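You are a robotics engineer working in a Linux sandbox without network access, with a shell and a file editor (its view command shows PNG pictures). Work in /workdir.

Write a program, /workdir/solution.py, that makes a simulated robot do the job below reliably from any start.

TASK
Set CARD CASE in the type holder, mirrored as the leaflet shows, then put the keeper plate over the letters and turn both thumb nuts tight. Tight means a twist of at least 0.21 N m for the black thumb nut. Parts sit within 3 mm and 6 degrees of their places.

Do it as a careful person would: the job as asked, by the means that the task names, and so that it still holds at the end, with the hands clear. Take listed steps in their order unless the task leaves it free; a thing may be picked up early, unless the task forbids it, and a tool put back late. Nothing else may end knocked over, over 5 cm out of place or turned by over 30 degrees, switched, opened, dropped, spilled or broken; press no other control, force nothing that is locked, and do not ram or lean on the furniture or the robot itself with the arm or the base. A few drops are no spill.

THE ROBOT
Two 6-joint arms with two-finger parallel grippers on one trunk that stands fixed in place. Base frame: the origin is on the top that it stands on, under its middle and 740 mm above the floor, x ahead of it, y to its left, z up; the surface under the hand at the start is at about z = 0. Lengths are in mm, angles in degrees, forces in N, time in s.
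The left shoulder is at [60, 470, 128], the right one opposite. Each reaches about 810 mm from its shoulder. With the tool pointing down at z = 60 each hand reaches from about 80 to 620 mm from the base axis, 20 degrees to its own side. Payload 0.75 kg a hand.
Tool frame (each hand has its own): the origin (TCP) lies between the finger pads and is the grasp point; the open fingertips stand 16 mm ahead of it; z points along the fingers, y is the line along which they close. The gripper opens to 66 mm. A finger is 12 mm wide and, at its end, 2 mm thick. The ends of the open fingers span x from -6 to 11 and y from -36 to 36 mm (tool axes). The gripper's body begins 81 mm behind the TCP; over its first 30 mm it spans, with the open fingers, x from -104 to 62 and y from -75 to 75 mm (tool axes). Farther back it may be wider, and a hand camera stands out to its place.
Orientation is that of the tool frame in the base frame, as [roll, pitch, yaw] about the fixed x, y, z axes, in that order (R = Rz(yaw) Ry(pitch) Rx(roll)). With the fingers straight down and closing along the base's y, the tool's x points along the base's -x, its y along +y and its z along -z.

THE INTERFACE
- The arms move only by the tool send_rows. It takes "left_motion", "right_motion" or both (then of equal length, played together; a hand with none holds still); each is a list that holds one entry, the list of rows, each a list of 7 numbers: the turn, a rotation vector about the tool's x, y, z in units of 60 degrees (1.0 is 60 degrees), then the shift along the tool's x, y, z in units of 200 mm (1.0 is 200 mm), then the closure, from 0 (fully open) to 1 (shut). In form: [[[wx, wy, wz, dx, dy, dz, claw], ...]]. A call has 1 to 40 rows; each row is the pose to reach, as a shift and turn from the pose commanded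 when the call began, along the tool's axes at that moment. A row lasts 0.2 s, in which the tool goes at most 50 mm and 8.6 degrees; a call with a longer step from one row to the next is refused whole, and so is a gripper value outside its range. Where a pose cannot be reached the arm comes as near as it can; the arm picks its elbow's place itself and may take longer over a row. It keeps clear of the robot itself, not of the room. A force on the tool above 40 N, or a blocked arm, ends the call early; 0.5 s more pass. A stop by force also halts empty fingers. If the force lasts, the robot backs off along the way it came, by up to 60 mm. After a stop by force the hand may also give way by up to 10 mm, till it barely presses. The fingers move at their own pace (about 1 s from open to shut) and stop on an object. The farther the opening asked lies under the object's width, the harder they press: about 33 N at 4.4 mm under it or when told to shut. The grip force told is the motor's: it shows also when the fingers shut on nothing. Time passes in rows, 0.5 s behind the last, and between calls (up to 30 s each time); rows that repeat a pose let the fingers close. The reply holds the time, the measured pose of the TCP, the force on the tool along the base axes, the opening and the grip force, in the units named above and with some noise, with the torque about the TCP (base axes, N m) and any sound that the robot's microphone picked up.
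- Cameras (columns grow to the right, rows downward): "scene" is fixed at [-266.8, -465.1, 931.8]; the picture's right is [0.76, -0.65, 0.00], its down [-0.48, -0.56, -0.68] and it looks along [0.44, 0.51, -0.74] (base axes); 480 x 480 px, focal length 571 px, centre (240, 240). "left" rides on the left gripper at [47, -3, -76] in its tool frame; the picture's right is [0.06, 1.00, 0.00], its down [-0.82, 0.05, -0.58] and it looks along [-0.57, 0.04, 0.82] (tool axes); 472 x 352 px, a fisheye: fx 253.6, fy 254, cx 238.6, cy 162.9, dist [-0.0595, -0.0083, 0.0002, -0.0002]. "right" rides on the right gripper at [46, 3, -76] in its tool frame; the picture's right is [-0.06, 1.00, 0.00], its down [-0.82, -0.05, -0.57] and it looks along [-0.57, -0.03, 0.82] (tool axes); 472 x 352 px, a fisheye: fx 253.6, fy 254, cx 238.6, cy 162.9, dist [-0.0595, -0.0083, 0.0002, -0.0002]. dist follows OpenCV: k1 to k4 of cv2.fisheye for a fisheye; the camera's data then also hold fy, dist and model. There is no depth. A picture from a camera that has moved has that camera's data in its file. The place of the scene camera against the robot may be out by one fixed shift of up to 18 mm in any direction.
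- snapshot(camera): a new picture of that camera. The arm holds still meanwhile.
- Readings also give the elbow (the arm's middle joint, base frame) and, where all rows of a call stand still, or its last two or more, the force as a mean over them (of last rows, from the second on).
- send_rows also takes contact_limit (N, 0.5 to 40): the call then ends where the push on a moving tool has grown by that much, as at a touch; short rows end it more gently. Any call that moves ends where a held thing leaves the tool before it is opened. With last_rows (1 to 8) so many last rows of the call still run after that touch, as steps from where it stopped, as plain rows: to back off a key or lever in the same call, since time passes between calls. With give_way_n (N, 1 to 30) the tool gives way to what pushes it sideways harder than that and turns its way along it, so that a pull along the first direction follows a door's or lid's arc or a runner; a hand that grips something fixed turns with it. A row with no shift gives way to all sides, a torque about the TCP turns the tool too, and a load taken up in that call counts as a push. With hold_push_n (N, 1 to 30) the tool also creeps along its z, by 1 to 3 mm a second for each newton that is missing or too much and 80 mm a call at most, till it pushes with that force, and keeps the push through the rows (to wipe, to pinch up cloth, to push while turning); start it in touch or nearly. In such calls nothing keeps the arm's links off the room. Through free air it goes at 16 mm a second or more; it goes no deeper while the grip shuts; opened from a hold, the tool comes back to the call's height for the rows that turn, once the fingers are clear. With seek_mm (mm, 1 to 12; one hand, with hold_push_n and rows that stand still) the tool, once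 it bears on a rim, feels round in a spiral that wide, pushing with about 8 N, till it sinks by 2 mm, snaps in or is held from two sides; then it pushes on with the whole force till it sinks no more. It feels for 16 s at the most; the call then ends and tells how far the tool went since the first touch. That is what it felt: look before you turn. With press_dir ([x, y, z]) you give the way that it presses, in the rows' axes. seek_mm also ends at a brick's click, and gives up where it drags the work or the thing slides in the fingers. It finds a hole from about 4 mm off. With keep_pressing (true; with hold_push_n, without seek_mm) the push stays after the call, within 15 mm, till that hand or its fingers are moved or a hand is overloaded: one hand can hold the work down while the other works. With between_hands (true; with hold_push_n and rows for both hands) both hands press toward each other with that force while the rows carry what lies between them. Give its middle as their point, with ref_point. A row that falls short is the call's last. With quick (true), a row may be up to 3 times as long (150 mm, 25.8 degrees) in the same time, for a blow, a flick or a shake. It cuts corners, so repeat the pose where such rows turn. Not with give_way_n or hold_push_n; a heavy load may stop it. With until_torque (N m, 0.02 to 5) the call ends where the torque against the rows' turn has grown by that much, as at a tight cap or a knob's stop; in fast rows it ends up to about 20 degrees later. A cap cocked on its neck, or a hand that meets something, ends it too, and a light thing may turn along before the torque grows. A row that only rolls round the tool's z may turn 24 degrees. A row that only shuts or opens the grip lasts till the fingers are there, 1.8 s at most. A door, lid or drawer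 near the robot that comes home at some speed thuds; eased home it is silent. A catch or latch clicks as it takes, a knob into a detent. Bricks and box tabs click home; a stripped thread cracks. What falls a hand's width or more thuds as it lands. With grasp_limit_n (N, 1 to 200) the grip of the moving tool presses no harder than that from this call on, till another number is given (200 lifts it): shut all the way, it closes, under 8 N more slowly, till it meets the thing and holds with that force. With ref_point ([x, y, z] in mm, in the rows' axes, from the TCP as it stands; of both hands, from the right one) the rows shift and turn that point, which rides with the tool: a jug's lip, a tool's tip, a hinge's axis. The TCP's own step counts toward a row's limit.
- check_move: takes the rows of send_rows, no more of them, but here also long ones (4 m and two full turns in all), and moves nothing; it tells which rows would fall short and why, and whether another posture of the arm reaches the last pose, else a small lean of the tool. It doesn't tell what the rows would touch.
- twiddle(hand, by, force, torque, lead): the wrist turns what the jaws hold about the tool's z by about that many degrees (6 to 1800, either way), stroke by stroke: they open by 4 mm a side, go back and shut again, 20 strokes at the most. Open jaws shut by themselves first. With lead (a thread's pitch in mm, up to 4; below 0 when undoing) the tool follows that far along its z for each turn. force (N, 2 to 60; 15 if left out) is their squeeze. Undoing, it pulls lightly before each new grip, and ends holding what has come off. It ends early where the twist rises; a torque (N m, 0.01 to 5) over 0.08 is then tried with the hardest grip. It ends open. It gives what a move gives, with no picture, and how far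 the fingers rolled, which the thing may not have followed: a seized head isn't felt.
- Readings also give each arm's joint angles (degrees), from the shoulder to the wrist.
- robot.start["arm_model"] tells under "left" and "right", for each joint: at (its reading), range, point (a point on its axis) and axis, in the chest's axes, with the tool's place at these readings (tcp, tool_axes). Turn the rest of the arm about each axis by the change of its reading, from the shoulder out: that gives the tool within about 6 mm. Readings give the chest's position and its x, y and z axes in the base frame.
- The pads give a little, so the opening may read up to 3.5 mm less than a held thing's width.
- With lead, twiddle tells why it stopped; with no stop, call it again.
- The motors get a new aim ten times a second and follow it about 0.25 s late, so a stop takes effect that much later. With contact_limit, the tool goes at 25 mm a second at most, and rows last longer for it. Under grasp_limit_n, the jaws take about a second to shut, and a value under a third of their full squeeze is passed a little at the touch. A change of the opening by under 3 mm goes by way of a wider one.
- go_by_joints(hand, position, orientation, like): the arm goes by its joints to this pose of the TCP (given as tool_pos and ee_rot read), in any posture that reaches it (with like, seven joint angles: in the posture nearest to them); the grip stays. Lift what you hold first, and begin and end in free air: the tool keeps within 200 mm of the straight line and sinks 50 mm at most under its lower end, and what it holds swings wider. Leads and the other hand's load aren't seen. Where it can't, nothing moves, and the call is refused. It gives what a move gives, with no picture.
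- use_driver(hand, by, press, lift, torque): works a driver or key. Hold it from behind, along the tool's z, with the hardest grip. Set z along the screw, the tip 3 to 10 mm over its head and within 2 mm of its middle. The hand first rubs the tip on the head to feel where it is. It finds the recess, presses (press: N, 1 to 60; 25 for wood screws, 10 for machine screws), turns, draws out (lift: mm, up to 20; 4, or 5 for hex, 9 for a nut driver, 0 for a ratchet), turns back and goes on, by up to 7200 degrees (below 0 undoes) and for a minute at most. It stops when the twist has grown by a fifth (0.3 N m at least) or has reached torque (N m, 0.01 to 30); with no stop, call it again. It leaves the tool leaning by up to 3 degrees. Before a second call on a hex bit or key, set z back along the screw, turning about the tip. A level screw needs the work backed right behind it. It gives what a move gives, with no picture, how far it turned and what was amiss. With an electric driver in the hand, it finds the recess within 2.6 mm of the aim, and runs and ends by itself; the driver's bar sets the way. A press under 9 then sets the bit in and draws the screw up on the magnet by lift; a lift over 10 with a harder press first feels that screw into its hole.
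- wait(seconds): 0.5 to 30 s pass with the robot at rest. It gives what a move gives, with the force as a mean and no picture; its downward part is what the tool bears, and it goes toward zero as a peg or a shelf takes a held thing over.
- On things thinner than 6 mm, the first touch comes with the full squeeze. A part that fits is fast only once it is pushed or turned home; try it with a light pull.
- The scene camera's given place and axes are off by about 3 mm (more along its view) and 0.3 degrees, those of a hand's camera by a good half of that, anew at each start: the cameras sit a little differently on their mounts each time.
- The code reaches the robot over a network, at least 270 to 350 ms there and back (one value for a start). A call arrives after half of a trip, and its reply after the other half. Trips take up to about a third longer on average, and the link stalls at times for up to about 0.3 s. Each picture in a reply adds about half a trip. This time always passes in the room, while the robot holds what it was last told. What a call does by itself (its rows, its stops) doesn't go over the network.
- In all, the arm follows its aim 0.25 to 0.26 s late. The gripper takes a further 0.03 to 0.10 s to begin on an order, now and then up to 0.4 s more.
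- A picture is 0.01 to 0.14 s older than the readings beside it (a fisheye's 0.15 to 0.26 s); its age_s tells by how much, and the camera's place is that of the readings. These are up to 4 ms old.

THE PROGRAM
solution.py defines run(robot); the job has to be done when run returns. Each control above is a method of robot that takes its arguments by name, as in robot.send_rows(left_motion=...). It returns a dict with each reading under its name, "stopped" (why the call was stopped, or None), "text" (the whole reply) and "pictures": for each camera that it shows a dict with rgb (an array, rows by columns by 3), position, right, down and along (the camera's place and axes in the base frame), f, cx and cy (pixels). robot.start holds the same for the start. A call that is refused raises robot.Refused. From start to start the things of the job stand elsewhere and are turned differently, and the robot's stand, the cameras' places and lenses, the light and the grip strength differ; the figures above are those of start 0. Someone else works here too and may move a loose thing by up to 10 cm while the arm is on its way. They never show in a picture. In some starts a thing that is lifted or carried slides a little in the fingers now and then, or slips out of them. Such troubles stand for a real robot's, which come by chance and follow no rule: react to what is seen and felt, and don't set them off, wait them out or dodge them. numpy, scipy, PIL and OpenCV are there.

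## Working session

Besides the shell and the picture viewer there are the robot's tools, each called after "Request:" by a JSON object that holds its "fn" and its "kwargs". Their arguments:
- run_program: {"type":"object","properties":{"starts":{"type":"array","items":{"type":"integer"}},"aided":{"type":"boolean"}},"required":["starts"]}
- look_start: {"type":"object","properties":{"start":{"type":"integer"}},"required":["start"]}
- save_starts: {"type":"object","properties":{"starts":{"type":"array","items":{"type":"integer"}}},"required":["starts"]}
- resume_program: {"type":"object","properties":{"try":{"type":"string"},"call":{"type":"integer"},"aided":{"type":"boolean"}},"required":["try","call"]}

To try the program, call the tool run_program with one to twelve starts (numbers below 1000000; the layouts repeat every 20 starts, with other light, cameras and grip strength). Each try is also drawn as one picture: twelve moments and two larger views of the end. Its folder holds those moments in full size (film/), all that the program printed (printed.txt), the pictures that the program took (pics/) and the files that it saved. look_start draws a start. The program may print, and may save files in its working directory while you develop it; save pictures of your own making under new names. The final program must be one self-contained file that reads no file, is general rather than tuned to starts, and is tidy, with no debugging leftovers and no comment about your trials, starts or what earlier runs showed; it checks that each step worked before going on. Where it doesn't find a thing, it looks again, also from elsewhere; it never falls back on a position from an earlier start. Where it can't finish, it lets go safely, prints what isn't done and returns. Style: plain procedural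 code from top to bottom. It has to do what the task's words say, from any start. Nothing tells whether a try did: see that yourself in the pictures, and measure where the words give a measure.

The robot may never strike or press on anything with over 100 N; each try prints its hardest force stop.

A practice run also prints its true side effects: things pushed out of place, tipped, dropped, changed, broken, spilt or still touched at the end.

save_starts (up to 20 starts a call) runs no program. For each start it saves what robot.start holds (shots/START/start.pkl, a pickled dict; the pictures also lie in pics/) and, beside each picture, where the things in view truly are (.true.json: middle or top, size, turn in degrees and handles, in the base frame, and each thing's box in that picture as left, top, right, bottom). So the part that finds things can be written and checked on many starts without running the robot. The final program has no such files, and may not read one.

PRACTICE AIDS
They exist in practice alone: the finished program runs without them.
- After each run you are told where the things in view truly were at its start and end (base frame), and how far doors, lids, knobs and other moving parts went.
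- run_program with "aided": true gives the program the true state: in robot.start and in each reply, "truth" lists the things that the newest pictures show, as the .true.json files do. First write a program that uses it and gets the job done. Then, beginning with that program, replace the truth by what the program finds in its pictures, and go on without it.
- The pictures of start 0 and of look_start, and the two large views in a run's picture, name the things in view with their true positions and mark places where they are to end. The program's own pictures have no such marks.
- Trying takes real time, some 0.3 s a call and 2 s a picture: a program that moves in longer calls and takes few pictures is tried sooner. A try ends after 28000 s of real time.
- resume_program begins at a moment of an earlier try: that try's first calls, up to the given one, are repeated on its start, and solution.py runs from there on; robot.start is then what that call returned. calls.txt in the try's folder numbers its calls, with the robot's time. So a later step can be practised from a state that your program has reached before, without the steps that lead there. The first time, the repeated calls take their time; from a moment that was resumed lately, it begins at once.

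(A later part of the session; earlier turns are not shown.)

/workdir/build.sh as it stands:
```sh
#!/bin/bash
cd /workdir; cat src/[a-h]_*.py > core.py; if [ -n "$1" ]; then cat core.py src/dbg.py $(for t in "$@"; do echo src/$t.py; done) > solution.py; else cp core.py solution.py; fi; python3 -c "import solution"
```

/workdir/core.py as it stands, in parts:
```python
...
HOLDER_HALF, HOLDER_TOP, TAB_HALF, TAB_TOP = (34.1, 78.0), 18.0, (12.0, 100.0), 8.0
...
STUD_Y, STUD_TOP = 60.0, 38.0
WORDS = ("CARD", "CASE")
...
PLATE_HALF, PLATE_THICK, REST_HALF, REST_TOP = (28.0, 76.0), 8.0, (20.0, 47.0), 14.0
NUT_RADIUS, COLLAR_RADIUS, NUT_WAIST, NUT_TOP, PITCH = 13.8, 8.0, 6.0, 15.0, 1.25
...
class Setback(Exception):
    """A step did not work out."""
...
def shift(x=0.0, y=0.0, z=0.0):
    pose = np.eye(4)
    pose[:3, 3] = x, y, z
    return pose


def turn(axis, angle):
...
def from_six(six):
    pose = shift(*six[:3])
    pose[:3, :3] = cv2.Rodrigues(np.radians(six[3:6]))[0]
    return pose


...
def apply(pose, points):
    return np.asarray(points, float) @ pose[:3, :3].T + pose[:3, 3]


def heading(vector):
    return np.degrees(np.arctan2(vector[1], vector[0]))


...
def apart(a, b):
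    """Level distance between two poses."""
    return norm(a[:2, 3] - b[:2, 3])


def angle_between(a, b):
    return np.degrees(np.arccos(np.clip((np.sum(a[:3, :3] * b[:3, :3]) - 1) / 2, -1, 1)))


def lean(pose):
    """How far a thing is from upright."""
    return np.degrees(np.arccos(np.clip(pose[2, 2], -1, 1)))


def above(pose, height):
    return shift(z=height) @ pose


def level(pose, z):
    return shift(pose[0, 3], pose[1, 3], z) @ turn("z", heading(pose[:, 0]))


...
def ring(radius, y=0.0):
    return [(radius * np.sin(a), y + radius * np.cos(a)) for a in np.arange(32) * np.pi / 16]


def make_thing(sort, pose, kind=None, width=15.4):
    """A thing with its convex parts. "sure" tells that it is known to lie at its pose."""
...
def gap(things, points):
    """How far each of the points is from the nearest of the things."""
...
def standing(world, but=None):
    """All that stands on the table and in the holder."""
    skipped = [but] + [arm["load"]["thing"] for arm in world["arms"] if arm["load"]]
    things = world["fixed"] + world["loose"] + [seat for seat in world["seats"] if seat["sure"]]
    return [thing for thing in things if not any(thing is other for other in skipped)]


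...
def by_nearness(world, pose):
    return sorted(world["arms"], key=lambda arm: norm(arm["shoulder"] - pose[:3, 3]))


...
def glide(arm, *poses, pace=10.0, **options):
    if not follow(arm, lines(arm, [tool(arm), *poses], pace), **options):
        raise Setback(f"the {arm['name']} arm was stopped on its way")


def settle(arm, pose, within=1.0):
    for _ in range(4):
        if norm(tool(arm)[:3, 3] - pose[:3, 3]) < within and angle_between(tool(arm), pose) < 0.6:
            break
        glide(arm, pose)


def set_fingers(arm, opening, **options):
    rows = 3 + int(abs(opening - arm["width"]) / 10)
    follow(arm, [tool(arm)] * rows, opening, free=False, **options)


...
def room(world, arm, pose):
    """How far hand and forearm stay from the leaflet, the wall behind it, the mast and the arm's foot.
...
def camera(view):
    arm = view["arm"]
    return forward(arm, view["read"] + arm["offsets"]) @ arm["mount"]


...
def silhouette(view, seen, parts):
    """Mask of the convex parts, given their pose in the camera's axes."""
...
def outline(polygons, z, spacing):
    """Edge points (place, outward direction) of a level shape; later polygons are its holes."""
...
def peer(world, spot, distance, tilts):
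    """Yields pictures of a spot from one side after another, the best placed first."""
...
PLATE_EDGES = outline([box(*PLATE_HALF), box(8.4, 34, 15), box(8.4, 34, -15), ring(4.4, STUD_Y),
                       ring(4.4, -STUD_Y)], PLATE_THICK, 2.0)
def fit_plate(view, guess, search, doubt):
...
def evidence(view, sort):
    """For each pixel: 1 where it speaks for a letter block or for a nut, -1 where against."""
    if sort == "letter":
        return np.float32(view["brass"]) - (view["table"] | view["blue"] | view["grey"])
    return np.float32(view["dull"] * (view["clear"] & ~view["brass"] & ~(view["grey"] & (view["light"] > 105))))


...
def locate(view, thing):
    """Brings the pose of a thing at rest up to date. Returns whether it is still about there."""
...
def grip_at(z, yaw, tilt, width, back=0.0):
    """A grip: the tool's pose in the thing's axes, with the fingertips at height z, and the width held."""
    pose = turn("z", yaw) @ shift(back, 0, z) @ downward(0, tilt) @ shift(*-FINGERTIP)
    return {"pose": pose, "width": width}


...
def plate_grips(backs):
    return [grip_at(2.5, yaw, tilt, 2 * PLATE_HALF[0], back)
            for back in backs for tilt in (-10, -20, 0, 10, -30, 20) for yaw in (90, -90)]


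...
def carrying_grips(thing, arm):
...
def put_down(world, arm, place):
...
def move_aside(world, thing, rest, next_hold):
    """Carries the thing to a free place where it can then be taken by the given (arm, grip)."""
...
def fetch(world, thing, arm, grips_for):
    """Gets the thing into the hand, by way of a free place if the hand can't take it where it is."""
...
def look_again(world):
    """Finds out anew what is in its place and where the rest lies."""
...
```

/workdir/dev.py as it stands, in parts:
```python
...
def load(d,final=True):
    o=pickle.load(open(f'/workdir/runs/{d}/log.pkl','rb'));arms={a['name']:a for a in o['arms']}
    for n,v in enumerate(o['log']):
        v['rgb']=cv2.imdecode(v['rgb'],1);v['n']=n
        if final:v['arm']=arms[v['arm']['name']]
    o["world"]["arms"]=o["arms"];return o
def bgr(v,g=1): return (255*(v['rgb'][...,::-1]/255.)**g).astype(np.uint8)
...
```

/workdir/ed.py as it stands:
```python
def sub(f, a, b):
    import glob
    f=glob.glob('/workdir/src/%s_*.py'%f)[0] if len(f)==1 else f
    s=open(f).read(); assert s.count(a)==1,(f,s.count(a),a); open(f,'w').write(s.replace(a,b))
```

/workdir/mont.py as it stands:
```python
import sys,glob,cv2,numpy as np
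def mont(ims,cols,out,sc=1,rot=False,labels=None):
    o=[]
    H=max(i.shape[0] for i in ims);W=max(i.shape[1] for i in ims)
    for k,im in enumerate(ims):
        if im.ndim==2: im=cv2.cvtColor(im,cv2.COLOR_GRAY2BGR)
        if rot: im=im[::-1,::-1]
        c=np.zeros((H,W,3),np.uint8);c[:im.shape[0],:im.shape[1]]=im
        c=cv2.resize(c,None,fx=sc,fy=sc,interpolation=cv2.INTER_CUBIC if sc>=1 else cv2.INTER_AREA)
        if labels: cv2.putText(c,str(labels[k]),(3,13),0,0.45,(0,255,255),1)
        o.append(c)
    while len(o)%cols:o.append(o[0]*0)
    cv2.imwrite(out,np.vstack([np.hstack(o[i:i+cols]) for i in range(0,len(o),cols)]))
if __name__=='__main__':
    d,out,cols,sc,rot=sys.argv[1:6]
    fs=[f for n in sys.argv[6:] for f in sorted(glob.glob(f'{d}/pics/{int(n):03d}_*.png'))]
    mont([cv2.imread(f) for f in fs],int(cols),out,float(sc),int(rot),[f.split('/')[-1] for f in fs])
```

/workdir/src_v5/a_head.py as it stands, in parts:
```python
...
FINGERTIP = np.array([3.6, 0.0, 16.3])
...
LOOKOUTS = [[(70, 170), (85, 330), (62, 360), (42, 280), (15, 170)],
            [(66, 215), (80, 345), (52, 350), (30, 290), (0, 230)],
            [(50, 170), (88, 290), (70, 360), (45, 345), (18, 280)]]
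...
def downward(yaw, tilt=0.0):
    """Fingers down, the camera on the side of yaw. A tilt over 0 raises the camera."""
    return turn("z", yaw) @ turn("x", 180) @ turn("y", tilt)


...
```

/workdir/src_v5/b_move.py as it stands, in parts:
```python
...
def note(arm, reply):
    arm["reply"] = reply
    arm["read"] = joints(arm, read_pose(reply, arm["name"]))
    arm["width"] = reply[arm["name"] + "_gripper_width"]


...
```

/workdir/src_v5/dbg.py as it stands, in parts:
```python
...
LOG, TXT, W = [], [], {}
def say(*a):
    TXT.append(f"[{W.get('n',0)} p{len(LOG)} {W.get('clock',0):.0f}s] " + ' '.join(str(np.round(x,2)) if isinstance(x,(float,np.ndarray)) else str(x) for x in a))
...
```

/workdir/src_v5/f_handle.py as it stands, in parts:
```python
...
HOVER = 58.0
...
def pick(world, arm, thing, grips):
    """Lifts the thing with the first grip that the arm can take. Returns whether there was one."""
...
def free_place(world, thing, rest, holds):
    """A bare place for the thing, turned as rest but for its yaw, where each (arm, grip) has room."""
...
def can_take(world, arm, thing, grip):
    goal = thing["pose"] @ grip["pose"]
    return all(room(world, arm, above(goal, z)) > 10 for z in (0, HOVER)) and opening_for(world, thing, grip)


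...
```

```bash
cd /workdir && python3 - <<'E'
from ed import sub
sub('a','''def box(half_x, half_y, x=0.0):
    return [(x - half_x, half_y), (x + half_x, half_y), (x + half_x, -half_y), (x - half_x, -half_y)]''',
'''def box(half_x, half_y, x=0.0, y=0.0):
    return [(x + i * half_x, y + j * half_y) for i, j in ((-1, 1), (1, 1), (1, -1), (-1, -1))]''')
sub('a','''NUT_RADIUS, COLLAR''','''WINDOW_HALF, WINDOW_X, BAR_HALF = (8.4, 34.0), 15.0, 6.6
NUT_RADIUS, COLLAR''')
sub('a','''        "rest": [(box''','''        "plate with windows": [(part, 0, PLATE_THICK) for part in (
            box(BAR_HALF, 34), box(2.3, 34, 25.7), box(2.3, 34, -25.7), box(28, 21, 0, 55), box(28, 21, 0, -55))],
        "rest": [(box''')
sub('e','''PLATE_EDGES = outline([box(*PLATE_HALF), box(8.4, 34, 15), box(8.4, 34, -15), ring(4.4, STUD_Y),
                       ring(4.4, -STUD_Y)], PLATE_THICK, 2.0)''','''PLATE_EDGES = outline([box(*PLATE_HALF), box(*WINDOW_HALF, WINDOW_X), box(*WINDOW_HALF, -WINDOW_X),
                       ring(4.4, STUD_Y), ring(4.4, -STUD_Y)], PLATE_THICK, 2.0)''')
sub('e','''    """For each pixel: 1 where it speaks for a letter block or for a nut, -1 where against."""
''','''    """For each pixel: 1 where it speaks for a thing of this sort, -1 where against."""
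    if sort == "plate":
        return np.float32(view["blue"]) - (view["table"] | view["brass"] | view["grey"])
''')
sub('e','''def fit_shape(views, thing):
''','''def climb(sights, centre, shape, sizes):
    """Nudges the shape's middle till its silhouettes cover the most evidence. Returns score, middle and shape."""
    def score(middle):
        pose, total = middle @ shift(z=-shape["middle"]), 0.0
        for view, back, layer in sights:
            mask = silhouette(view, back @ pose, shape["parts"])
            x, y, width, height = cv2.boundingRect(mask)
            total += np.sum(mask[y:y + height, x:x + width] * layer[y:y + height, x:x + width])
        return total

    best = score(centre)
    for size in sizes:
        for nudge in np.vstack([np.eye(6), -np.eye(6)]) * size * (1, 1, 1, 5, 5, 5):
            trial = score(centre @ from_six(nudge))
            if trial > best:
                best, centre = trial, centre @ from_six(nudge)
    return best, centre, shape


def fit_fallen_plate(views, thing):
    """Finds from its silhouettes how the plate lies, also aslant. Returns whether it is there."""
    sights = [(view, inv(camera(view)), evidence(view, "plate")) for view in views]
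    shape, middle = make_thing("plate with windows", None), level(thing["pose"], HOLDER_TOP)
    fits = [climb(sights, middle @ shift(x, 0, z) @ turn("y", tilt), shape, (6, 4, 4, 2, 2))
            for x, z in box(8, 10) for tilt in range(-60, 61, 30)]
    best, centre, _ = max((climb(sights, centre, shape, (2, 1, 1, 1, 0.5, 0.5, 0.5, 0.3, 0.3, 0.15))
                           for _, centre, _ in sorted(fits, key=lambda fit: -fit[0])[:5]), key=lambda fit: fit[0])
    pose = centre @ shift(z=-shape["middle"])
    thing["pose"] = level(pose, pose[2, 3]) if lean(pose) < 4 else pose
    area = sum(np.sum(silhouette(view, back @ pose, shape["parts"]) * view["clear"]) for view, back, _ in sights)
    say("fallen plate", centre[:3, 3], "lean", lean(centre), heading(centre[:, 1]), float(best / area))
    return best > 0.5 * area


def fit_shape(views, thing):
''')
sub('e','''    sights = [(view, inv(camera(view)), evidence(view, sort)) for view in views]

    def score(centre, shape):
        total = 0.0
        for view, back, layer in sights:
            mask = silhouette(view, back @ centre @ down, shape["parts"])
            x, y, width, height = cv2.boundingRect(mask)
            total += np.sum(mask[y:y + height, x:x + width] * layer[y:y + height, x:x + width])
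        return total

    def climb(centre, shape, sizes):
        best = score(centre, shape)
        for size in sizes:
            for nudge in np.vstack([np.eye(6), -np.eye(6)]) * size * (1, 1, 1, 5, 5, 5):
                trial = score(centre @ from_six(nudge), shape)
                if trial > best:
                    best, centre = trial, centre @ from_six(nudge)
        return best, centre, shape

''','''    sights = [(view, inv(camera(view)), evidence(view, sort)) for view in views]
''')
sub('e','fits = [climb(middle @','fits = [climb(sights, middle @')
sub('e','fits = [climb(centre, make','fits = [climb(sights, centre, make')
sub('e','''    if thing["sort"] == "plate":
        pose, share = max((fit_plate(view, above''','''    if thing["sort"] == "plate" and lean(thing["pose"]) < 8:
        pose, share = max((fit_plate(view, above''')
sub('e','''        there = any(locate(view, thing) for view in islice(peer(world, spot, 220, (20, 0, -20)), 3))
''','''        views = peer(world, spot, 220, (20, 0, -20))
        first = list(islice(views, 1))
        there = any(locate(view, thing) for view in first) and not astray(world, thing)
        if first and not there:
            there = fit_fallen_plate(first + list(islice(views, 2)), thing)
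''')
sub('e','''def in_hand(view''','''def astray(world, plate):
    """Whether the loose plate leans on something or lies against the holder."""
    rim = apply(plate["pose"], PLATE_EDGES[:, :3]) * (1, 1, 0)
    return lean(plate["pose"]) > 4 or gap(world["fixed"][:1], rim).min() < 10


def in_hand(view''')
sub('e','''            world["loose"].append(thing)
''','''            world["loose"].append(thing)
            if thing["kind"] and thing["kind"] not in "".join(WORDS):
                world["spares"].setdefault(thing["kind"], dict(thing))
''')
sub('f','''def fallen_grips(thing''','''def bar_grips():
    """Grips through both windows of the plate, on the bar between them."""
    grips = [grip_at(-1.5, yaw, tilt, 2 * BAR_HALF, back)
             for back in (0, 16, -16) for tilt in (0, -15, 15, -30, 30) for yaw in (90, -90)]
    return [{**grip, "pose": shift(z=PLATE_THICK / 2) @ turn("y", skew) @ grip["pose"]}
            for skew in (0, 18, -18) for grip in grips]


def fallen_grips(thing''')
sub('f','''        return plate_grips((0, 30, -30, 50, -50))
''','''        across = plate_grips((0, 30, -30, 50, -50))
        return across + bar_grips() if lean(thing["pose"]) < 15 else bar_grips() + across
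''')
sub('f','''        if gap(standing(world, thing), points).min() > 1.5:''','''        if gap(standing(world, thing), points).min() > 1.5 and points[:, 2].min() > -2:''')
sub('f','''    glide(arm, above(goal, 35), above(goal, 18))
    settle(arm, above(goal, 18), 2.0)
''','''    near = shift(*18 * thing["pose"][:3, 2]) @ goal if thing["sort"] == "plate" else above(goal, 18)
    glide(arm, above(near, 17), near)
    settle(arm, near, 2.0)
''')
sub('f','''def move_aside(world, thing, rest, next_hold):
    """Carries the thing to a free place where it can then be taken by the given (arm, grip)."""''','''def move_aside(world, thing, rest, *next_holds):
    """Carries the thing to a free place where it can then be taken by any given (arm, grip)."""''')
sub('f','[(arm, grip["pose"]), next_hold])','[(arm, grip["pose"]), *next_holds])')
sub('h','''        if arm["width"] < 8:
            arm["load"] = None
''','''        if arm["width"] < 8:
            world["dropped"] |= arm["load"] is not None
            arm["load"] = None
''')
sub('h','''def do_job(world):
    """Takes the steps that are still to be done."""
''','''def put_back(world, home):
    """Returns a spare letter to where it first stood, if something that fell has knocked it away."""
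    arm = by_nearness(world, home["pose"])[0]
    for thing in world["loose"]:
        moved = apart(thing["pose"], home["pose"]) > 30 or angle_between(thing["pose"], home["pose"]) > 20
        if world["dropped"] and thing["kind"] == home["kind"] and moved:
            grips = [grip for grip in carrying_grips(home, arm)
                     if room(world, arm, home["pose"] @ grip["pose"]) > 15]
            if grips:
                fetch(world, thing, arm, lambda *_: grips)
                put_down(world, arm, home["pose"])


def do_job(world):
    """Takes the steps that are still to be done."""
    for thing in world["loose"]:
        if thing["sort"] == "plate" and astray(world, thing):
            move_aside(world, thing, np.eye(4))
            look_again(world)
''')
sub('h','''            tighten_nut(world, seat)
''','''            tighten_nut(world, seat)
    for home in world["spares"].values():
        put_back(world, home)
''')
sub('h','''"fixed": [], "loose": [], "seats": []}''','''"fixed": [], "loose": [], "seats": [], "spares": {}, "dropped": False}''')
E
cat > src/t7.py <<'E'
_travel = travel
DROPS = []
def travel(world, arm, goal, then=(), opening=None):
    if arm['load'] and traceback.extract_stack()[-2].name == 'lay_plate' and len(DROPS) < 4:
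        dice = np.random.default_rng(int(W['clock'] * 10))
        hold = inv(arm['load']['held'])
        for _ in range(30):
            k = len(DROPS)
            base = world['spares']['P']['pose'] if k == 1 and 'P' in world['spares'] else world['fixed'][1]['pose'] if k == 3 and dice.random() < 0.4 else world['holder']
            span = (25, 60) if k == 1 else (55, 15) if k == 0 else (55, 100)
            spot = shift(*base[:2, 3] + dice.uniform(-1, 1, 2) * span, dice.uniform(58, 78)) @ turn('z', dice.normal(0, 3 if k == 0 else 25) + 180 * dice.integers(2))
            if _travel(world, arm, spot @ hold):
                DROPS.append(spot)
                say('DROP', k, spot[:3, 3] - world['holder'][:3, 3], heading(spot[:, 0]))
                set_fingers(arm, 66.0)
                raise Setback(f'test drop {k}')
    return _travel(world, arm, goal, then, opening)
def start_nut(world, seat): pass
def tighten_nut(world, seat): pass
E
./build.sh full t7 && awk 'length>116' core.py | grep -v "say("
```

```text
(no output)
```

Request:
{"fn": "run_program", "kwargs": {"starts": [300,301,302,303,311,314,315,316], "aided": true}}

```text
start 300: the program ran to its end; ended at 1926 s after 923 calls; force stops 0; side effects: none; picture: runs/024_start300/film.png
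truly, at the start (base frame, mm): brass letter c block middle [128.0, 160.0, 13.0], turned -141.0 degrees; brass letter a block middle [102.0, 69.0, 13.0], turned 142.0 degrees; brass letter r block middle [188.0, 445.0, 13.0], turned 13.0 degrees; brass letter d block middle [123.0, -121.0, 13.0], turned 70.0 degrees; brass letter c block middle [319.0, 71.0, 13.0], turned 107.0 degrees; brass letter a block middle [300.0, -9.0, 13.0], turned -175.0 degrees; brass letter s block middle [175.0, -43.0, 13.0], turned -72.0 degrees; brass letter e block middle [233.0, 368.0, 13.0], turned -156.0 degrees; blue keeper plate middle [268.0, -257.0, 18.0], turned -4.0 degrees; black thumb nut middle [260.0, -46.0, 8.0], turned -177.0 degrees; black thumb nut middle [329.0, 252.0, 8.0], turned 96.0 degrees; brass letter p block middle [215.0, -125.0, 13.0], turned -85.0 degrees; leaflet middle [489.0, 102.0, 133.0], turned -94.0 degrees; brass letter n block middle [310.0, 335.0, 13.0], turned -94.0 degrees; plate rest middle [268.0, -257.0, 7.0], turned -95.0 degrees
truly, at the end (base frame, mm): brass letter c block middle [245.0, 75.0, 19.0], turned -90.0 degrees; brass letter a block middle [245.0, 91.0, 19.0], turned -90.0 degrees; brass letter r block middle [245.0, 107.0, 19.0], turned -90.0 degrees; brass letter d block middle [245.0, 124.0, 19.0], turned -90.0 degrees; brass letter c block middle [215.0, 77.0, 19.0], turned -90.0 degrees; brass letter a block middle [215.0, 94.0, 19.0], turned -90.0 degrees; brass letter s block middle [215.0, 109.0, 19.0], turned -90.0 degrees; brass letter e block middle [215.0, 123.0, 19.0], turned -90.0 degrees; blue keeper plate middle [291.0, 89.0, 28.0], turned 94.0 degrees; black thumb nut middle [260.0, -46.0, 8.0], turned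 -177.0 degrees; black thumb nut middle [329.0, 252.0, 8.0], turned 96.0 degrees; brass letter n block middle [310.0, 335.0, 13.0], turned -94.0 degrees; plate rest middle [268.0, -257.0, 7.0], turned -95.0 degrees
Not done: plate, nut, nut. Reason: the plate is out of reach.

start 301: the program ran to its end; ended at 879 s after 455 calls; force stops 0; side effects: none; picture: runs/024_start301/film.png
truly, at the start (base frame, mm): brass letter c block middle [331.0, 213.0, 13.0], turned 177.0 degrees; brass letter a block middle [182.0, 16.0, 13.0], turned -164.0 degrees; brass letter r block middle [296.0, 228.0, 13.0], turned -82.0 degrees; brass letter d block middle [316.0, -100.0, 13.0], turned 63.0 degrees; brass letter c block middle [188.0, -164.0, 13.0], turned -84.0 degrees; brass letter a block middle [344.0, 129.0, 13.0], turned -157.0 degrees; brass letter s block middle [160.0, 254.0, 13.0], turned 18.0 degrees; brass letter e block middle [393.0, 245.0, 13.0], turned 10.0 degrees; blue keeper plate middle [212.0, -297.0, 18.0], turned 1.0 degrees; black thumb nut middle [301.0, 424.0, 8.0], turned -161.0 degrees; black thumb nut middle [416.0, -247.0, 8.0], turned 104.0 degrees; brass letter p block middle [265.0, -175.0, 13.0], turned -85.0 degrees; plate rest middle [212.0, -297.0, 7.0], turned -90.0 degrees; brass letter n block middle [360.0, 285.0, 13.0], turned -94.0 degrees; leaflet middle [539.0, 78.0, 133.0], turned -97.0 degrees
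truly, at the end (base frame, mm): brass letter c block middle [295.0, 25.0, 19.0], turned -90.0 degrees; brass letter a block middle [265.0, 44.0, 19.0], turned -90.0 degrees; brass letter r block middle [295.0, 57.0, 19.0], turned -90.0 degrees; brass letter d block middle [295.0, 73.0, 19.0], turned -90.0 degrees; brass letter c block middle [265.0, 27.0, 19.0], turned -90.0 degrees; brass letter a block middle [295.0, 41.0, 19.0], turned -90.0 degrees; brass letter s block middle [265.0, 59.0, 19.0], turned -90.0 degrees; brass letter e block middle [265.0, 73.0, 19.0], turned -89.0 degrees; blue keeper plate middle [280.0, 49.0, 22.0], turned -90.0 degrees; black thumb nut middle [301.0, 424.0, 8.0], turned -161.0 degrees; black thumb nut middle [416.0, -247.0, 8.0], turned 104.0 degrees; plate rest middle [212.0, -297.0, 7.0], turned -90.0 degrees; brass letter n block middle [360.0, 285.0, 13.0], turned -94.0 degrees

start 302: the program ran to its end; ended at 1784 s after 888 calls; force stops 0; side effects: none; picture: runs/024_start302/film.png
truly, at the start (base frame, mm): brass letter c block middle [129.0, 264.0, 13.0], turned 29.0 degrees; brass letter a block middle [290.0, -63.0, 13.0], turned -143.0 degrees; brass letter r block middle [286.0, 265.0, 13.0], turned 98.0 degrees; brass letter d block middle [130.0, -318.0, 13.0], turned 30.0 degrees; brass letter c block middle [71.0, -68.0, 13.0], turned 29.0 degrees; brass letter a block middle [194.0, 147.0, 13.0], turned -70.0 degrees; brass letter s block middle [256.0, 142.0, 13.0], turned -142.0 degrees; brass letter e block middle [83.0, -16.0, 13.0], turned -122.0 degrees; blue keeper plate middle [314.0, -382.0, 18.0], turned 10.0 degrees; black thumb nut middle [19.0, 122.0,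 8.0], turned 167.0 degrees; black thumb nut middle [211.0, -254.0, 8.0], turned 167.0 degrees; leaflet middle [491.0, -41.0, 133.0], turned -88.0 degrees; brass letter n block middle [260.0, 185.0, 13.0], turned -94.0 degrees; brass letter p block middle [165.0, -275.0, 13.0], turned -85.0 degrees; plate rest middle [314.0, -382.0, 7.0], turned -81.0 degrees
truly, at the end (base frame, mm): brass letter c block middle [165.0, -73.0, 19.0], turned -90.0 degrees; brass letter a block middle [195.0, -57.0, 19.0], turned -90.0 degrees; brass letter r block middle [195.0, -41.0, 19.0], turned -90.0 degrees; brass letter d block middle [195.0, -25.0, 19.0], turned -90.0 degrees; brass letter c block middle [195.0, -74.0, 19.0], turned -90.0 degrees; brass letter a block middle [165.0, -55.0, 19.0], turned -90.0 degrees; brass letter s block middle [165.0, -39.0, 19.0], turned -90.0 degrees; brass letter e block middle [165.0, -26.0, 19.0], turned -90.0 degrees; blue keeper plate middle [180.0, -49.0, 22.0], turned -90.0 degrees; black thumb nut middle [19.0, 122.0, 8.0], turned 167.0 degrees; black thumb nut middle [216.0, -254.0, 8.0], turned 159.0 degrees; plate rest middle [314.0, -382.0, 7.0], turned -81.0 degrees; brass letter p block middle [166.0, -275.0, 13.0], turned -83.0 degrees

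start 303: the program ran to its end; ended at 1682 s after 825 calls; force stops 0; side effects: none; picture: runs/024_start303/film.png
truly, at the start (base frame, mm): brass letter c block middle [445.0, 260.0, 13.0], turned -84.0 degrees; brass letter a block middle [308.0, -103.0, 13.0], turned 90.0 degrees; brass letter r block middle [395.0, -67.0, 13.0], turned 152.0 degrees; brass letter d block middle [426.0, 50.0, 13.0], turned -171.0 degrees; brass letter c block middle [216.0, -241.0, 13.0], turned 67.0 degrees; brass letter a block middle [399.0, 125.0, 13.0], turned -97.0 degrees; brass letter s block middle [329.0, 370.0, 13.0], turned -102.0 degrees; brass letter e block middle [292.0, 284.0, 13.0], turned 27.0 degrees; blue keeper plate middle [446.0, -355.0, 18.0], turned -11.0 degrees; black thumb nut middle [509.0, 227.0, 8.0], turned 149.0 degrees; black thumb nut middle [114.0, -268.0, 8.0], turned -51.0 degrees; brass letter p block middle [315.0, -225.0, 13.0], turned -85.0 degrees; brass letter n block middle [410.0, 235.0, 13.0], turned -94.0 degrees; plate rest middle [446.0, -355.0, 7.0], turned -102.0 degrees; leaflet middle [651.0, 16.0, 133.0], turned -90.0 degrees
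truly, at the end (base frame, mm): brass letter c block middle [345.0, -25.0, 19.0], turned -90.0 degrees; brass letter a block middle [315.0, -6.0, 19.0], turned -90.0 degrees; brass letter r block middle [345.0, 7.0, 19.0], turned -90.0 degrees; brass letter d block middle [345.0, 23.0, 19.0], turned -90.0 degrees; brass letter c block middle [315.0, -23.0, 19.0], turned -90.0 degrees; brass letter a block middle [345.0, -9.0, 19.0], turned -90.0 degrees; brass letter s block middle [315.0, 9.0, 19.0], turned -90.0 degrees; brass letter e block middle [315.0, 23.0, 19.0], turned -90.0 degrees; blue keeper plate middle [330.0, -1.0, 22.0], turned 90.0 degrees; black thumb nut middle [509.0, 227.0, 8.0], turned 149.0 degrees; black thumb nut middle [114.0, -268.0, 8.0], turned -51.0 degrees; plate rest middle [446.0, -355.0, 7.0], turned -102.0 degrees; brass letter p block middle [315.0, -225.0, 13.0], turned -85.0 degrees

start 311: the program ran to its end; ended at 1239 s after 626 calls; force stops 0; side effects: none; picture: runs/024_start311/film.png
truly, at the start (base frame, mm): brass letter c block middle [190.0, 10.0, 13.0], turned -155.0 degrees; brass letter a block middle [175.0, 199.0, 13.0], turned 67.0 degrees; brass letter r block middle [82.0, 134.0, 13.0], turned 155.0 degrees; brass letter d block middle [41.0, 110.0, 13.0], turned 42.0 degrees; brass letter c block middle [82.0, -151.0, 13.0], turned 111.0 degrees; brass letter a block middle [191.0, -143.0, 13.0], turned -150.0 degrees; brass letter s block middle [147.0, -121.0, 13.0], turned 173.0 degrees; brass letter e block middle [74.0, 52.0, 13.0], turned -48.0 degrees; blue keeper plate middle [134.0, -352.0, 18.0], turned -9.0 degrees; black thumb nut middle [185.0, 327.0,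 8.0], turned -152.0 degrees; black thumb nut middle [164.0, -240.0, 8.0], turned 38.0 degrees; leaflet middle [408.0, -134.0, 133.0], turned -80.0 degrees; brass letter n block middle [210.0, 235.0, 13.0], turned -94.0 degrees; plate rest middle [134.0, -352.0, 7.0], turned -100.0 degrees; brass letter p block middle [115.0, -225.0, 13.0], turned -85.0 degrees
truly, at the end (base frame, mm): brass letter c block middle [115.0, -22.0, 19.0], turned -90.0 degrees; brass letter a block middle [115.0, -5.0, 19.0], turned -90.0 degrees; brass letter r block middle [145.0, 9.0, 19.0], turned -90.0 degrees; brass letter d block middle [145.0, 25.0, 19.0], turned -90.0 degrees; brass letter c block middle [145.0, -25.0, 19.0], turned -90.0 degrees; brass letter a block middle [145.0, -7.0, 19.0], turned -90.0 degrees; brass letter s block middle [115.0, 11.0, 19.0], turned -90.0 degrees; brass letter e block middle [115.0, 24.0, 19.0], turned -90.0 degrees; blue keeper plate middle [129.0, -1.0, 22.0], turned 90.0 degrees; black thumb nut middle [185.0, 327.0, 8.0], turned -152.0 degrees; black thumb nut middle [166.0, -233.0, 8.0], turned 53.0 degrees; plate rest middle [134.0, -352.0, 7.0], turned -100.0 degrees; brass letter n block middle [210.0, 235.0, 13.0], turned -94.0 degrees; brass letter p block middle [115.0, -225.0, 13.0], turned -85.0 degrees

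start 314: the program ran to its end; ended at 1983 s after 972 calls; force stops 0; side effects: none; picture: runs/024_start314/film.png
truly, at the start (base frame, mm): brass letter c block middle [169.0, 384.0, 13.0], turned 144.0 degrees; brass letter a block middle [38.0, 156.0, 13.0], turned 134.0 degrees; brass letter r block middle [282.0, 414.0, 13.0], turned -35.0 degrees; brass letter d block middle [345.0, 18.0, 13.0], turned 122.0 degrees; brass letter c block middle [322.0, -149.0, 13.0], turned -106.0 degrees; brass letter a block middle [149.0, 173.0, 13.0], turned 171.0 degrees; brass letter s block middle [154.0, -37.0, 13.0], turned -94.0 degrees; brass letter e block middle [81.0, 202.0, 13.0], turned -165.0 degrees; blue keeper plate middle [222.0, -257.0, 18.0], turned 12.0 degrees; black thumb nut middle [213.0, 431.0, 8.0], turned 38.0 degrees; black thumb nut middle [420.0, -193.0, 8.0], turned 179.0 degrees; brass letter p block middle [215.0, -125.0, 13.0], turned -85.0 degrees; leaflet middle [540.0, 78.0, 133.0], turned -93.0 degrees; plate rest middle [222.0, -257.0, 7.0], turned -79.0 degrees; brass letter n block middle [310.0, 335.0, 13.0], turned -94.0 degrees
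truly, at the end (base frame, mm): brass letter c block middle [245.0, 75.0, 19.0], turned -90.0 degrees; brass letter a block middle [215.0, 94.0, 19.0], turned -90.0 degrees; brass letter r block middle [245.0, 108.0, 19.0], turned -90.0 degrees; brass letter d block middle [245.0, 124.0, 19.0], turned -90.0 degrees; brass letter c block middle [215.0, 77.0, 19.0], turned -90.0 degrees; brass letter a block middle [245.0, 91.0, 19.0], turned -90.0 degrees; brass letter s block middle [215.0, 109.0, 19.0], turned -90.0 degrees; brass letter e block middle [215.0, 124.0, 19.0], turned -90.0 degrees; blue keeper plate middle [282.0, 130.0, 28.0], turned 92.0 degrees; black thumb nut middle [213.0, 431.0, 8.0], turned 38.0 degrees; black thumb nut middle [420.0, -193.0, 8.0], turned 179.0 degrees; brass letter n block middle [310.0, 335.0, 13.0], turned -94.0 degrees; plate rest middle [222.0, -257.0, 7.0], turned -79.0 degrees
Not done: plate, nut, nut. Reason: the plate is out of reach.

start 315: the program ran to its end; ended at 1890 s after 890 calls; force stops 0; side effects: none; picture: runs/024_start315/film.png
truly, at the start (base frame, mm): brass letter c block middle [202.0, 280.0, 13.0], turned 131.0 degrees; brass letter a block middle [50.0, 124.0, 13.0], turned -96.0 degrees; brass letter r block middle [152.0, -179.0, 13.0], turned -92.0 degrees; brass letter d block middle [81.0, -177.0, 13.0], turned 137.0 degrees; brass letter c block middle [232.0, 12.0, 13.0], turned -117.0 degrees; brass letter s block middle [84.0, 189.0, 13.0], turned -70.0 degrees; brass letter e block middle [280.0, 23.0, 13.0], turned 20.0 degrees; blue keeper plate middle [208.0, -280.0, 18.0], turned 2.0 degrees; black thumb nut middle [161.0, 153.0, 8.0], turned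 -103.0 degrees; black thumb nut middle [262.0, -152.0, 8.0], turned -16.0 degrees; leaflet middle [426.0, -49.0, 133.0], turned -89.0 degrees; brass letter n block middle [210.0, 235.0, 13.0], turned -94.0 degrees; plate rest middle [208.0, -280.0, 7.0], turned -89.0 degrees; brass letter p block middle [115.0, -225.0, 13.0], turned -85.0 degrees
truly, at the end (base frame, mm): brass letter c block middle [115.0, -23.0, 19.0], turned -90.0 degrees; brass letter a block middle [145.0, -9.0, 19.0], turned -90.0 degrees; brass letter r block middle [145.0, 7.0, 19.0], turned -90.0 degrees; brass letter d block middle [145.0, 23.0, 19.0], turned -90.0 degrees; brass letter c block middle [145.0, -25.0, 19.0], turned -90.0 degrees; brass letter a block middle [115.0, -6.0, 19.0], turned -90.0 degrees; brass letter s block middle [115.0, 9.0, 19.0], turned -90.0 degrees; brass letter e block middle [115.0, 23.0, 19.0], turned -90.0 degrees; blue keeper plate middle [86.0, 4.0, 20.0], turned -88.0 degrees; black thumb nut middle [161.0, 153.0, 8.0], turned -103.0 degrees; black thumb nut middle [262.0, -152.0, 8.0], turned -16.0 degrees; plate rest middle [208.0, -280.0, 7.0], turned -89.0 degrees; brass letter n block middle [210.0, 235.0, 13.0], turned -94.0 degrees; brass letter p block middle [115.0, -225.0, 13.0], turned -85.0 degrees
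Not done: letter C, letter E, plate, nut, nut. Reason: the plate is out of reach.

start 316: the program ran to its end; ended at 2175 s after 1133 calls; force stops 0; side effects: none; picture: runs/024_start316/film.png
truly, at the start (base frame, mm): brass letter c block middle [290.0, 291.0, 13.0], turned -178.0 degrees; brass letter a block middle [316.0, 347.0, 13.0], turned 22.0 degrees; brass letter r block middle [452.0, 183.0, 13.0], turned 41.0 degrees; brass letter d block middle [354.0, -24.0, 13.0], turned -84.0 degrees; brass letter c block middle [410.0, 71.0, 13.0], turned 178.0 degrees; brass letter a block middle [189.0, 97.0, 13.0], turned 97.0 degrees; brass letter s block middle [262.0, 105.0, 13.0], turned 124.0 degrees; brass letter e block middle [351.0, 282.0, 13.0], turned 99.0 degrees; blue keeper plate middle [329.0, -250.0, 18.0], turned 9.0 degrees; black thumb nut middle [377.0, 223.0, 8.0], turned -58.0 degrees; black thumb nut middle [90.0, 157.0, 8.0], turned 161.0 degrees; brass letter p block middle [315.0, -125.0, 13.0], turned -85.0 degrees; plate rest middle [329.0, -250.0, 7.0], turned -82.0 degrees; brass letter n block middle [410.0, 335.0, 13.0], turned -94.0 degrees; leaflet middle [621.0, 166.0, 133.0], turned -80.0 degrees
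truly, at the end (base frame, mm): brass letter c block middle [345.0, 76.0, 19.0], turned -90.0 degrees; brass letter a block middle [345.0, 92.0, 19.0], turned -90.0 degrees; brass letter r block middle [345.0, 109.0, 19.0], turned -90.0 degrees; brass letter d block middle [345.0, 125.0, 19.0], turned -90.0 degrees; brass letter c block middle [315.0, 77.0, 19.0], turned -90.0 degrees; brass letter a block middle [315.0, 94.0, 19.0], turned -90.0 degrees; brass letter s block middle [315.0, 109.0, 19.0], turned -90.0 degrees; brass letter e block middle [315.0, 123.0, 19.0], turned -90.0 degrees; blue keeper plate middle [330.0, 100.0, 22.0], turned -90.0 degrees; black thumb nut middle [387.0, 210.0, 8.0], turned -101.0 degrees; black thumb nut middle [90.0, 157.0, 8.0], turned 161.0 degrees; brass letter n block middle [410.0, 335.0, 13.0], turned -94.0 degrees; plate rest middle [329.0, -250.0, 7.0], turned -82.0 degrees
```

```bash
cd /workdir && for d in runs/024*; do echo "== $d"; sed -n '/DROP 0/,$p' $d/say.txt | grep -E "DROP|fallen plate|TRUE blue|pick|SETBACK [^t]|SETBACK the|STOP" | sed -E 's/^\[([0-9]+) p([0-9]+) [0-9]+s\]/\1/; s/ +/ /g; s/examined True TRUE blue keeper plate/T/' | cut -c1-90 | awk '/out of reach/{n++} n<1{print} n==1&&/out of reach/{print}'; done
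```

```text
== runs/024_start300
659 DROP 0 [36.94 -4.5 64.49] 179.41
704 fallen plate [291.92 86.9 29.97] lean 89.15 93.55 0.87
704 T [291.0, 89.0, 28.0] 94.0 90
713 SETBACK the plate is out of reach 
== runs/024_start301
374 DROP 0 [-13.83 -7.54 74.6 ] 177.88
412 T [178.0, 49.0, 4.0] -100.0 180
433 pick left plate width 55.5 56.0 tilt 10.0 [-0. -0.71 19.18]
== runs/024_start302
443 DROP 0 [-19.31 -1.21 61.67] 0.07
488 fallen plate [106.62 -46.49 6. ] lean 1.75 89.87 0.96
488 T [111.0, -44.0, 4.0] 90.0 0
498 pick right plate width 12.5 13.2 tilt 15.0 [ 0. -0.74 19.18]
561 pick right plate width 55.3 56.0 tilt 10.0 [ 0. 0.71 19.18]
564 DROP 1 [ -8.26 -234.05 76.66] -151.48
609 fallen plate [ 185.21 -291.28 21.93] lean 16.78 106.45 0.95
609 T [188.0, -289.0, 22.0] -74.0 16
616 pick right plate width 12.5 13.2 tilt 16.78 [-0. -3.6 18.8]
680 pick right plate width 55.3 56.0 tilt 10.0 [-0. -0.71 19.18]
683 DROP 2 [-42.75 -47.18 62.55] -165.12
721 T [70.0, -116.0, 4.0] 89.0 180
742 pick right plate width 55.3 56.0 tilt 10.0 [ 0. 0.71 19.18]
745 DROP 3 [ 31.04 -91.03 72.22] 11.93
790 fallen plate [ 228.57 -141.33 12.15] lean 21.5 77.1 0.96
790 T [232.0, -140.0, 14.0] 77.0 159
802 pick right plate width 12.5 13.2 tilt 21.5 [-0. -3.6 18.8]
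866 pick right plate width 55.3 56.0 tilt 10.0 [-0. -0.71 19.18]
== runs/024_start303
747 DROP 0 [-22.49 5.8 77.27] -178.8
785 T [202.0, 3.0, 4.0] 95.0 180
807 pick left plate width 55.2 56.0 tilt 10.0 [-0. -0.71 19.18]
== runs/024_start311
460 DROP 0 [17.36 -0.65 72.25] 178.81
500 T [217.0, 13.0, 4.0] 82.0 0
523 pick left plate width 55.4 56.0 tilt 10.0 [-0. -0.71 19.18]
== runs/024_start314
384 DROP 0 [-16.23 -0.84 76.45] 177.86
422 T [108.0, 102.0, 4.0] -100.0 180
445 pick left plate width 55.2 56.0 tilt 10.0 [-0. -0.71 19.18]
448 DROP 1 [ -8.68 -188.12 61.33] 5.42
494 fallen plate [235.55 -87.95 10.46] lean 15.75 115.54 0.97
494 T [238.0, -86.0, 10.0] -64.0 168
512 pick right plate width 12.5 13.2 tilt 15.75 [-0. -3.6 18.8]
581 pick right plate width 55.2 56.0 tilt 10.0 [-0. -0.71 19.18]
584 DROP 2 [ -0.93 -81.64 76.17] -167.15
629 fallen plate [219.92 10. 22.12] lean 12.45 114.26 0.92
629 T [222.0, 12.0, 23.0] 115.0 167
646 pick left plate width 55.2 56.0 tilt 7.41 [-0. -0.71 19.18]
710 pick left plate width 55.2 56.0 tilt 10.0 [-0. -0.71 19.18]
713 DROP 3 [18.41 28.73 60.98] 4.91
758 fallen plate [282.54 127.85 26.06] lean 82.78 91.79 0.72
758 T [282.0, 130.0, 28.0] 92.0 90
766 SETBACK the plate is out of reach 
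== runs/024_start315
612 DROP 0 [-23.64 1.4 76.26] 178.84
657 fallen plate [85.23 4.5 18.4 ] lean 36.76 91.77 0.91
657 T [86.0, 4.0, 20.0] -88.0 37
666 SETBACK the plate is out of reach 
== runs/024_start316
598 DROP 0 [ 52.85 -13.76 59.47] 177.2
643 fallen plate [393.17 82.81 8.56] lean 5.75 89.94 0.94
643 T [394.0, 82.0, 4.0] -90.0 0
656 pick left plate width 12.6 13.2 tilt 0.0 [-0. -3.6 18.8]
721 pick left plate width 55.2 56.0 tilt 10.0 [-0. -0.71 19.18]
724 DROP 1 [ -14.37 -180.84 77.68] 33.36
770 fallen plate [312.38 -92.11 21.19] lean 32.5 134.38 0.91
770 T [313.0, -92.0, 18.0] -46.0 31
788 pick right plate width 12.6 13.2 tilt 32.5 [-0. -3.6 18.8]
855 pick right plate width 55.2 56.0 tilt 20.0 [-0. 2.19 19.05]
858 DROP 2 [ 48.62 -73.31 72.53] -136.76
903 fallen plate [403.01 40.25 7.62] lean 4.25 99.42 0.96
903 T [405.0, 39.0, 4.0] 100.0 0
920 pick left plate width 55.2 56.0 tilt 10.0 [-0. -0.71 19.18]
986 pick left plate width 55.2 56.0 tilt 10.0 [-0. -0.71 19.18]
989 DROP 3 [-41.67 -73.29 66.41] 160.88
1034 fallen plate [290.36 26.99 22.12] lean 15.0 73.54 0.94
1034 T [291.0, 27.0, 24.0] -107.0 15
1047 pick left plate width 55.2 56.0 tilt 5.0 [-0. -0.71 19.18]
1111 pick left plate width 55.2 56.0 tilt 10.0 [-0. -0.71 19.18]
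```

```bash
cd /workdir && python3 - <<'E'
from ed import sub
sub('e','''for view in first) and not astray(world, thing)''','''for view in first) and lean(thing["pose"]) < 4''')
sub('f','''for back in (0, 16, -16) for tilt in (0, -15, 15, -30, 30) for yaw in (90, -90)]''','''for back in (0, 16, -16) for tilt in (0, -15, 15, -30, 30, -45) for yaw in (90, -90)]''')
sub('f','''for skew in (0, 18, -18) for grip''','''for skew in (0, 15, -15, 25, -25) for grip''')
sub('g','''def plate_lies_flat(''','''def tip_over(world, plate):
    """Nudges the plate that stands on its edge onto its face, toward the side with more room."""
    middle = apply(plate["pose"], (0, 0, plate["middle"]))
    across = turn("z", heading(plate["pose"][:, 2]))[:3, 0]
    push = max((28 * across, -28 * across), key=lambda way: gap(standing(world, plate), middle + way))
    plate["sure"] = False
    for arm, swing, tilt in product(by_nearness(world, plate["pose"]), (90, -90, 0, 180), (0, -20, 20)):
        hand = above(shift(*middle), 20) @ downward(heading(push) + swing, tilt) @ shift(*-FINGERTIP)
        begin, end = shift(*-push) @ hand, shift(*push) @ hand
        if travel(world, arm, above(begin, HOVER), [begin, end], 0.0):
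            return glide(arm, begin, end, above(end, HOVER), pace=4, free=False)
    raise Setback("the plate is out of reach")


def plate_lies_flat(''')
sub('h','''            move_aside(world, thing, np.eye(4))
            look_again(world)''','''            if lean(thing["pose"]) > 60:
                tip_over(world, thing)
            else:
                move_aside(world, thing, np.eye(4))
            look_again(world)''')
E
./build.sh && python3 - <<'E'
from dev import *
o=load('024_start315'); w=o['world']; p=[t for t in w['loose'] if t['sort']=='plate'][0]
for arm in w['arms']:
    G=[g for g in carrying_grips(p,arm) if can_take(w,arm,p,g)]
    print(arm['name'],len(G),[(g['width'],round(180-lean(p['pose']@g['pose'])), free_place(w,p,np.eye(4),[(arm,g['pose'])]) is not None) for g in G[:4]])
out=[]
for d in ('024_start301','024_start303'):
    o=load(d)
    for v in [v for v in o['log'] if 'lay_plate' in v['by'] and 'pick' in v['by']]:
        t=[t for t in v['truth'] if 'keeper' in t['name']][0]; print(t['tilt']); out.append(bgr(v)[:200,130:350])
mont(out,4,'cmp.png',1.4)
E
```

```text
left 5 [(13.2, 52, True), (13.2, 52, True), (13.2, 52, True), (13.2, 52, True)]
right 5 [(13.2, 52, True), (13.2, 52, True), (13.2, 52, True), (13.2, 52, True)]
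0
180
0
180
```

View /workdir/cmp.png

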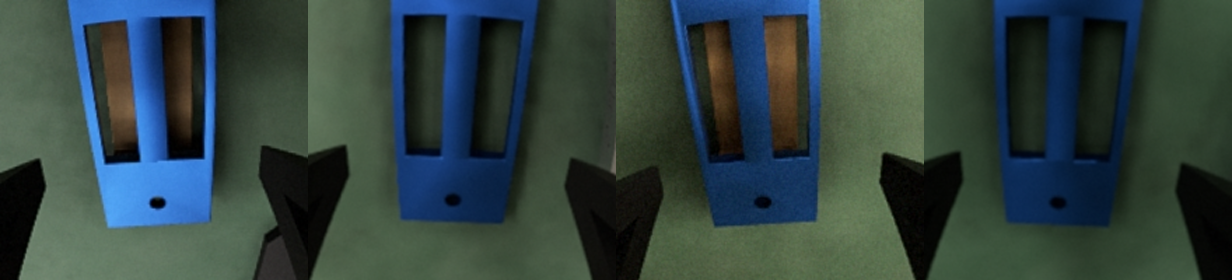

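```bash
cd /workdir && cat > src/t8.py <<'E'
_make_arm = make_arm
def saved(robot):
    import glob
    def dist(d): return abs(float(open(d + '/calls.txt').read().split('\n')[-2].split()[1]) - robot.start['clock'])
    d = min(glob.glob('/workdir/runs/024_start*'), key=dist)
    return pickle.load(open(d + '/log.pkl', 'rb'))
def make_arm(robot, name, side):
    W['saved'] = W.get('saved') or saved(robot)
    arm = dict(next(a for a in W['saved']['arms'] if a['name'] == name), robot=robot, lookouts=cycle(LOOKOUTS))
    note(arm, robot.start)
    return arm
def get_ready(world):
    world.update(W['saved']['world'])
    for t in list(world['loose']):
        if t['kind'] in ('N', 'P'):
            world['spares'][t['kind']] = dict(t)
            arm = by_nearness(world, t['pose'])[0]
            if pick(world, arm, t, carrying_grips(t, arm)):
                put_down(world, arm, shift(-10, 20 * arm['side']) @ t['pose'] @ turn('z', 70))
    world['dropped'] = True
    raise Setback('test')
E
./build.sh full t8; for s in 300 314 315; do tail -1 runs/024_start$s/calls.txt; done
```

```text
923 1925.9 s send_rows
972 1982.9 s send_rows
890 1889.3 s send_rows
```

Request:
{"fn": "resume_program", "kwargs": {"try": "024_start300", "call": 923, "aided": true}}

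```text
start 300: the program ran to its end; ended at 2680 s after 360 calls; force stops 0; side effects: type sort9 was pushed out of place; type sort8 was pushed out of place; picture: runs/025_start300/film.png
truly, at the start (base frame, mm): brass letter c block middle [128.0, 160.0, 13.0], turned -141.0 degrees; brass letter a block middle [102.0, 69.0, 13.0], turned 142.0 degrees; brass letter r block middle [188.0, 445.0, 13.0], turned 13.0 degrees; brass letter d block middle [123.0, -121.0, 13.0], turned 70.0 degrees; brass letter c block middle [319.0, 71.0, 13.0], turned 107.0 degrees; brass letter a block middle [300.0, -9.0, 13.0], turned -175.0 degrees; brass letter s block middle [175.0, -43.0, 13.0], turned -72.0 degrees; brass letter e block middle [233.0, 368.0, 13.0], turned -156.0 degrees; blue keeper plate middle [268.0, -257.0, 18.0], turned -4.0 degrees; black thumb nut middle [260.0, -46.0, 8.0], turned -177.0 degrees; black thumb nut middle [329.0, 252.0, 8.0], turned 96.0 degrees; brass letter p block middle [215.0, -125.0, 13.0], turned -85.0 degrees; leaflet middle [489.0, 102.0, 133.0], turned -94.0 degrees; brass letter n block middle [310.0, 335.0, 13.0], turned -94.0 degrees; plate rest middle [268.0, -257.0, 7.0], turned -95.0 degrees
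truly, at the end (base frame, mm): brass letter c block middle [245.0, 75.0, 19.0], turned -90.0 degrees; brass letter a block middle [245.0, 91.0, 19.0], turned -90.0 degrees; brass letter r block middle [245.0, 107.0, 19.0], turned -90.0 degrees; brass letter d block middle [245.0, 124.0, 19.0], turned -90.0 degrees; brass letter c block middle [215.0, 77.0, 19.0], turned -90.0 degrees; brass letter a block middle [215.0, 94.0, 19.0], turned -90.0 degrees; brass letter s block middle [215.0, 109.0, 19.0], turned -90.0 degrees; brass letter e block middle [215.0, 123.0, 19.0], turned -90.0 degrees; blue keeper plate middle [230.0, 100.0, 22.0], turned 90.0 degrees; black thumb nut middle [230.0, 40.0, 34.0], turned -109.0 degrees; black thumb nut middle [230.0, 160.0, 34.0], turned 142.0 degrees; brass letter n block middle [292.0, 361.0, 13.0], turned 150.0 degrees; plate rest middle [268.0, -257.0, 7.0], turned -95.0 degrees
```

Request:
{"fn": "resume_program", "kwargs": {"try": "024_start315", "call": 890, "aided": true}}

```text
start 315: the program ran to its end; ended at 2611 s after 304 calls; force stops 0; side effects: type sort9 was pushed out of place; type sort8 was pushed out of place; picture: runs/026_start315/film.png
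truly, at the start (base frame, mm): brass letter c block middle [202.0, 280.0, 13.0], turned 131.0 degrees; brass letter a block middle [50.0, 124.0, 13.0], turned -96.0 degrees; brass letter r block middle [152.0, -179.0, 13.0], turned -92.0 degrees; brass letter d block middle [81.0, -177.0, 13.0], turned 137.0 degrees; brass letter c block middle [232.0, 12.0, 13.0], turned -117.0 degrees; brass letter s block middle [84.0, 189.0, 13.0], turned -70.0 degrees; brass letter e block middle [280.0, 23.0, 13.0], turned 20.0 degrees; blue keeper plate middle [208.0, -280.0, 18.0], turned 2.0 degrees; black thumb nut middle [161.0, 153.0, 8.0], turned -103.0 degrees; black thumb nut middle [262.0, -152.0, 8.0], turned -16.0 degrees; leaflet middle [426.0, -49.0, 133.0], turned -89.0 degrees; brass letter n block middle [210.0, 235.0, 13.0], turned -94.0 degrees; plate rest middle [208.0, -280.0, 7.0], turned -89.0 degrees; brass letter p block middle [115.0, -225.0, 13.0], turned -85.0 degrees
truly, at the end (base frame, mm): brass letter c block middle [115.0, -23.0, 19.0], turned -90.0 degrees; brass letter a block middle [145.0, -9.0, 19.0], turned -90.0 degrees; brass letter r block middle [145.0, 7.0, 19.0], turned -90.0 degrees; brass letter d block middle [145.0, 23.0, 19.0], turned -90.0 degrees; brass letter c block middle [145.0, -25.0, 19.0], turned -90.0 degrees; brass letter a block middle [115.0, -6.0, 19.0], turned -90.0 degrees; brass letter s block middle [115.0, 9.0, 19.0], turned -90.0 degrees; brass letter e block middle [115.0, 23.0, 19.0], turned -90.0 degrees; blue keeper plate middle [86.0, 4.0, 20.0], turned -88.0 degrees; black thumb nut middle [161.0, 153.0, 8.0], turned -103.0 degrees; black thumb nut middle [262.0, -152.0, 8.0], turned -16.0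 degrees; plate rest middle [208.0, -280.0, 7.0], turned -89.0 degrees; brass letter n block middle [196.0, 255.0, 13.0], turned -26.0 degrees; brass letter p block middle [105.0, -245.0, 13.0], turned -14.0 degrees
Not done: letter E, plate, nut, nut. Reason: the plate is out of reach.
```

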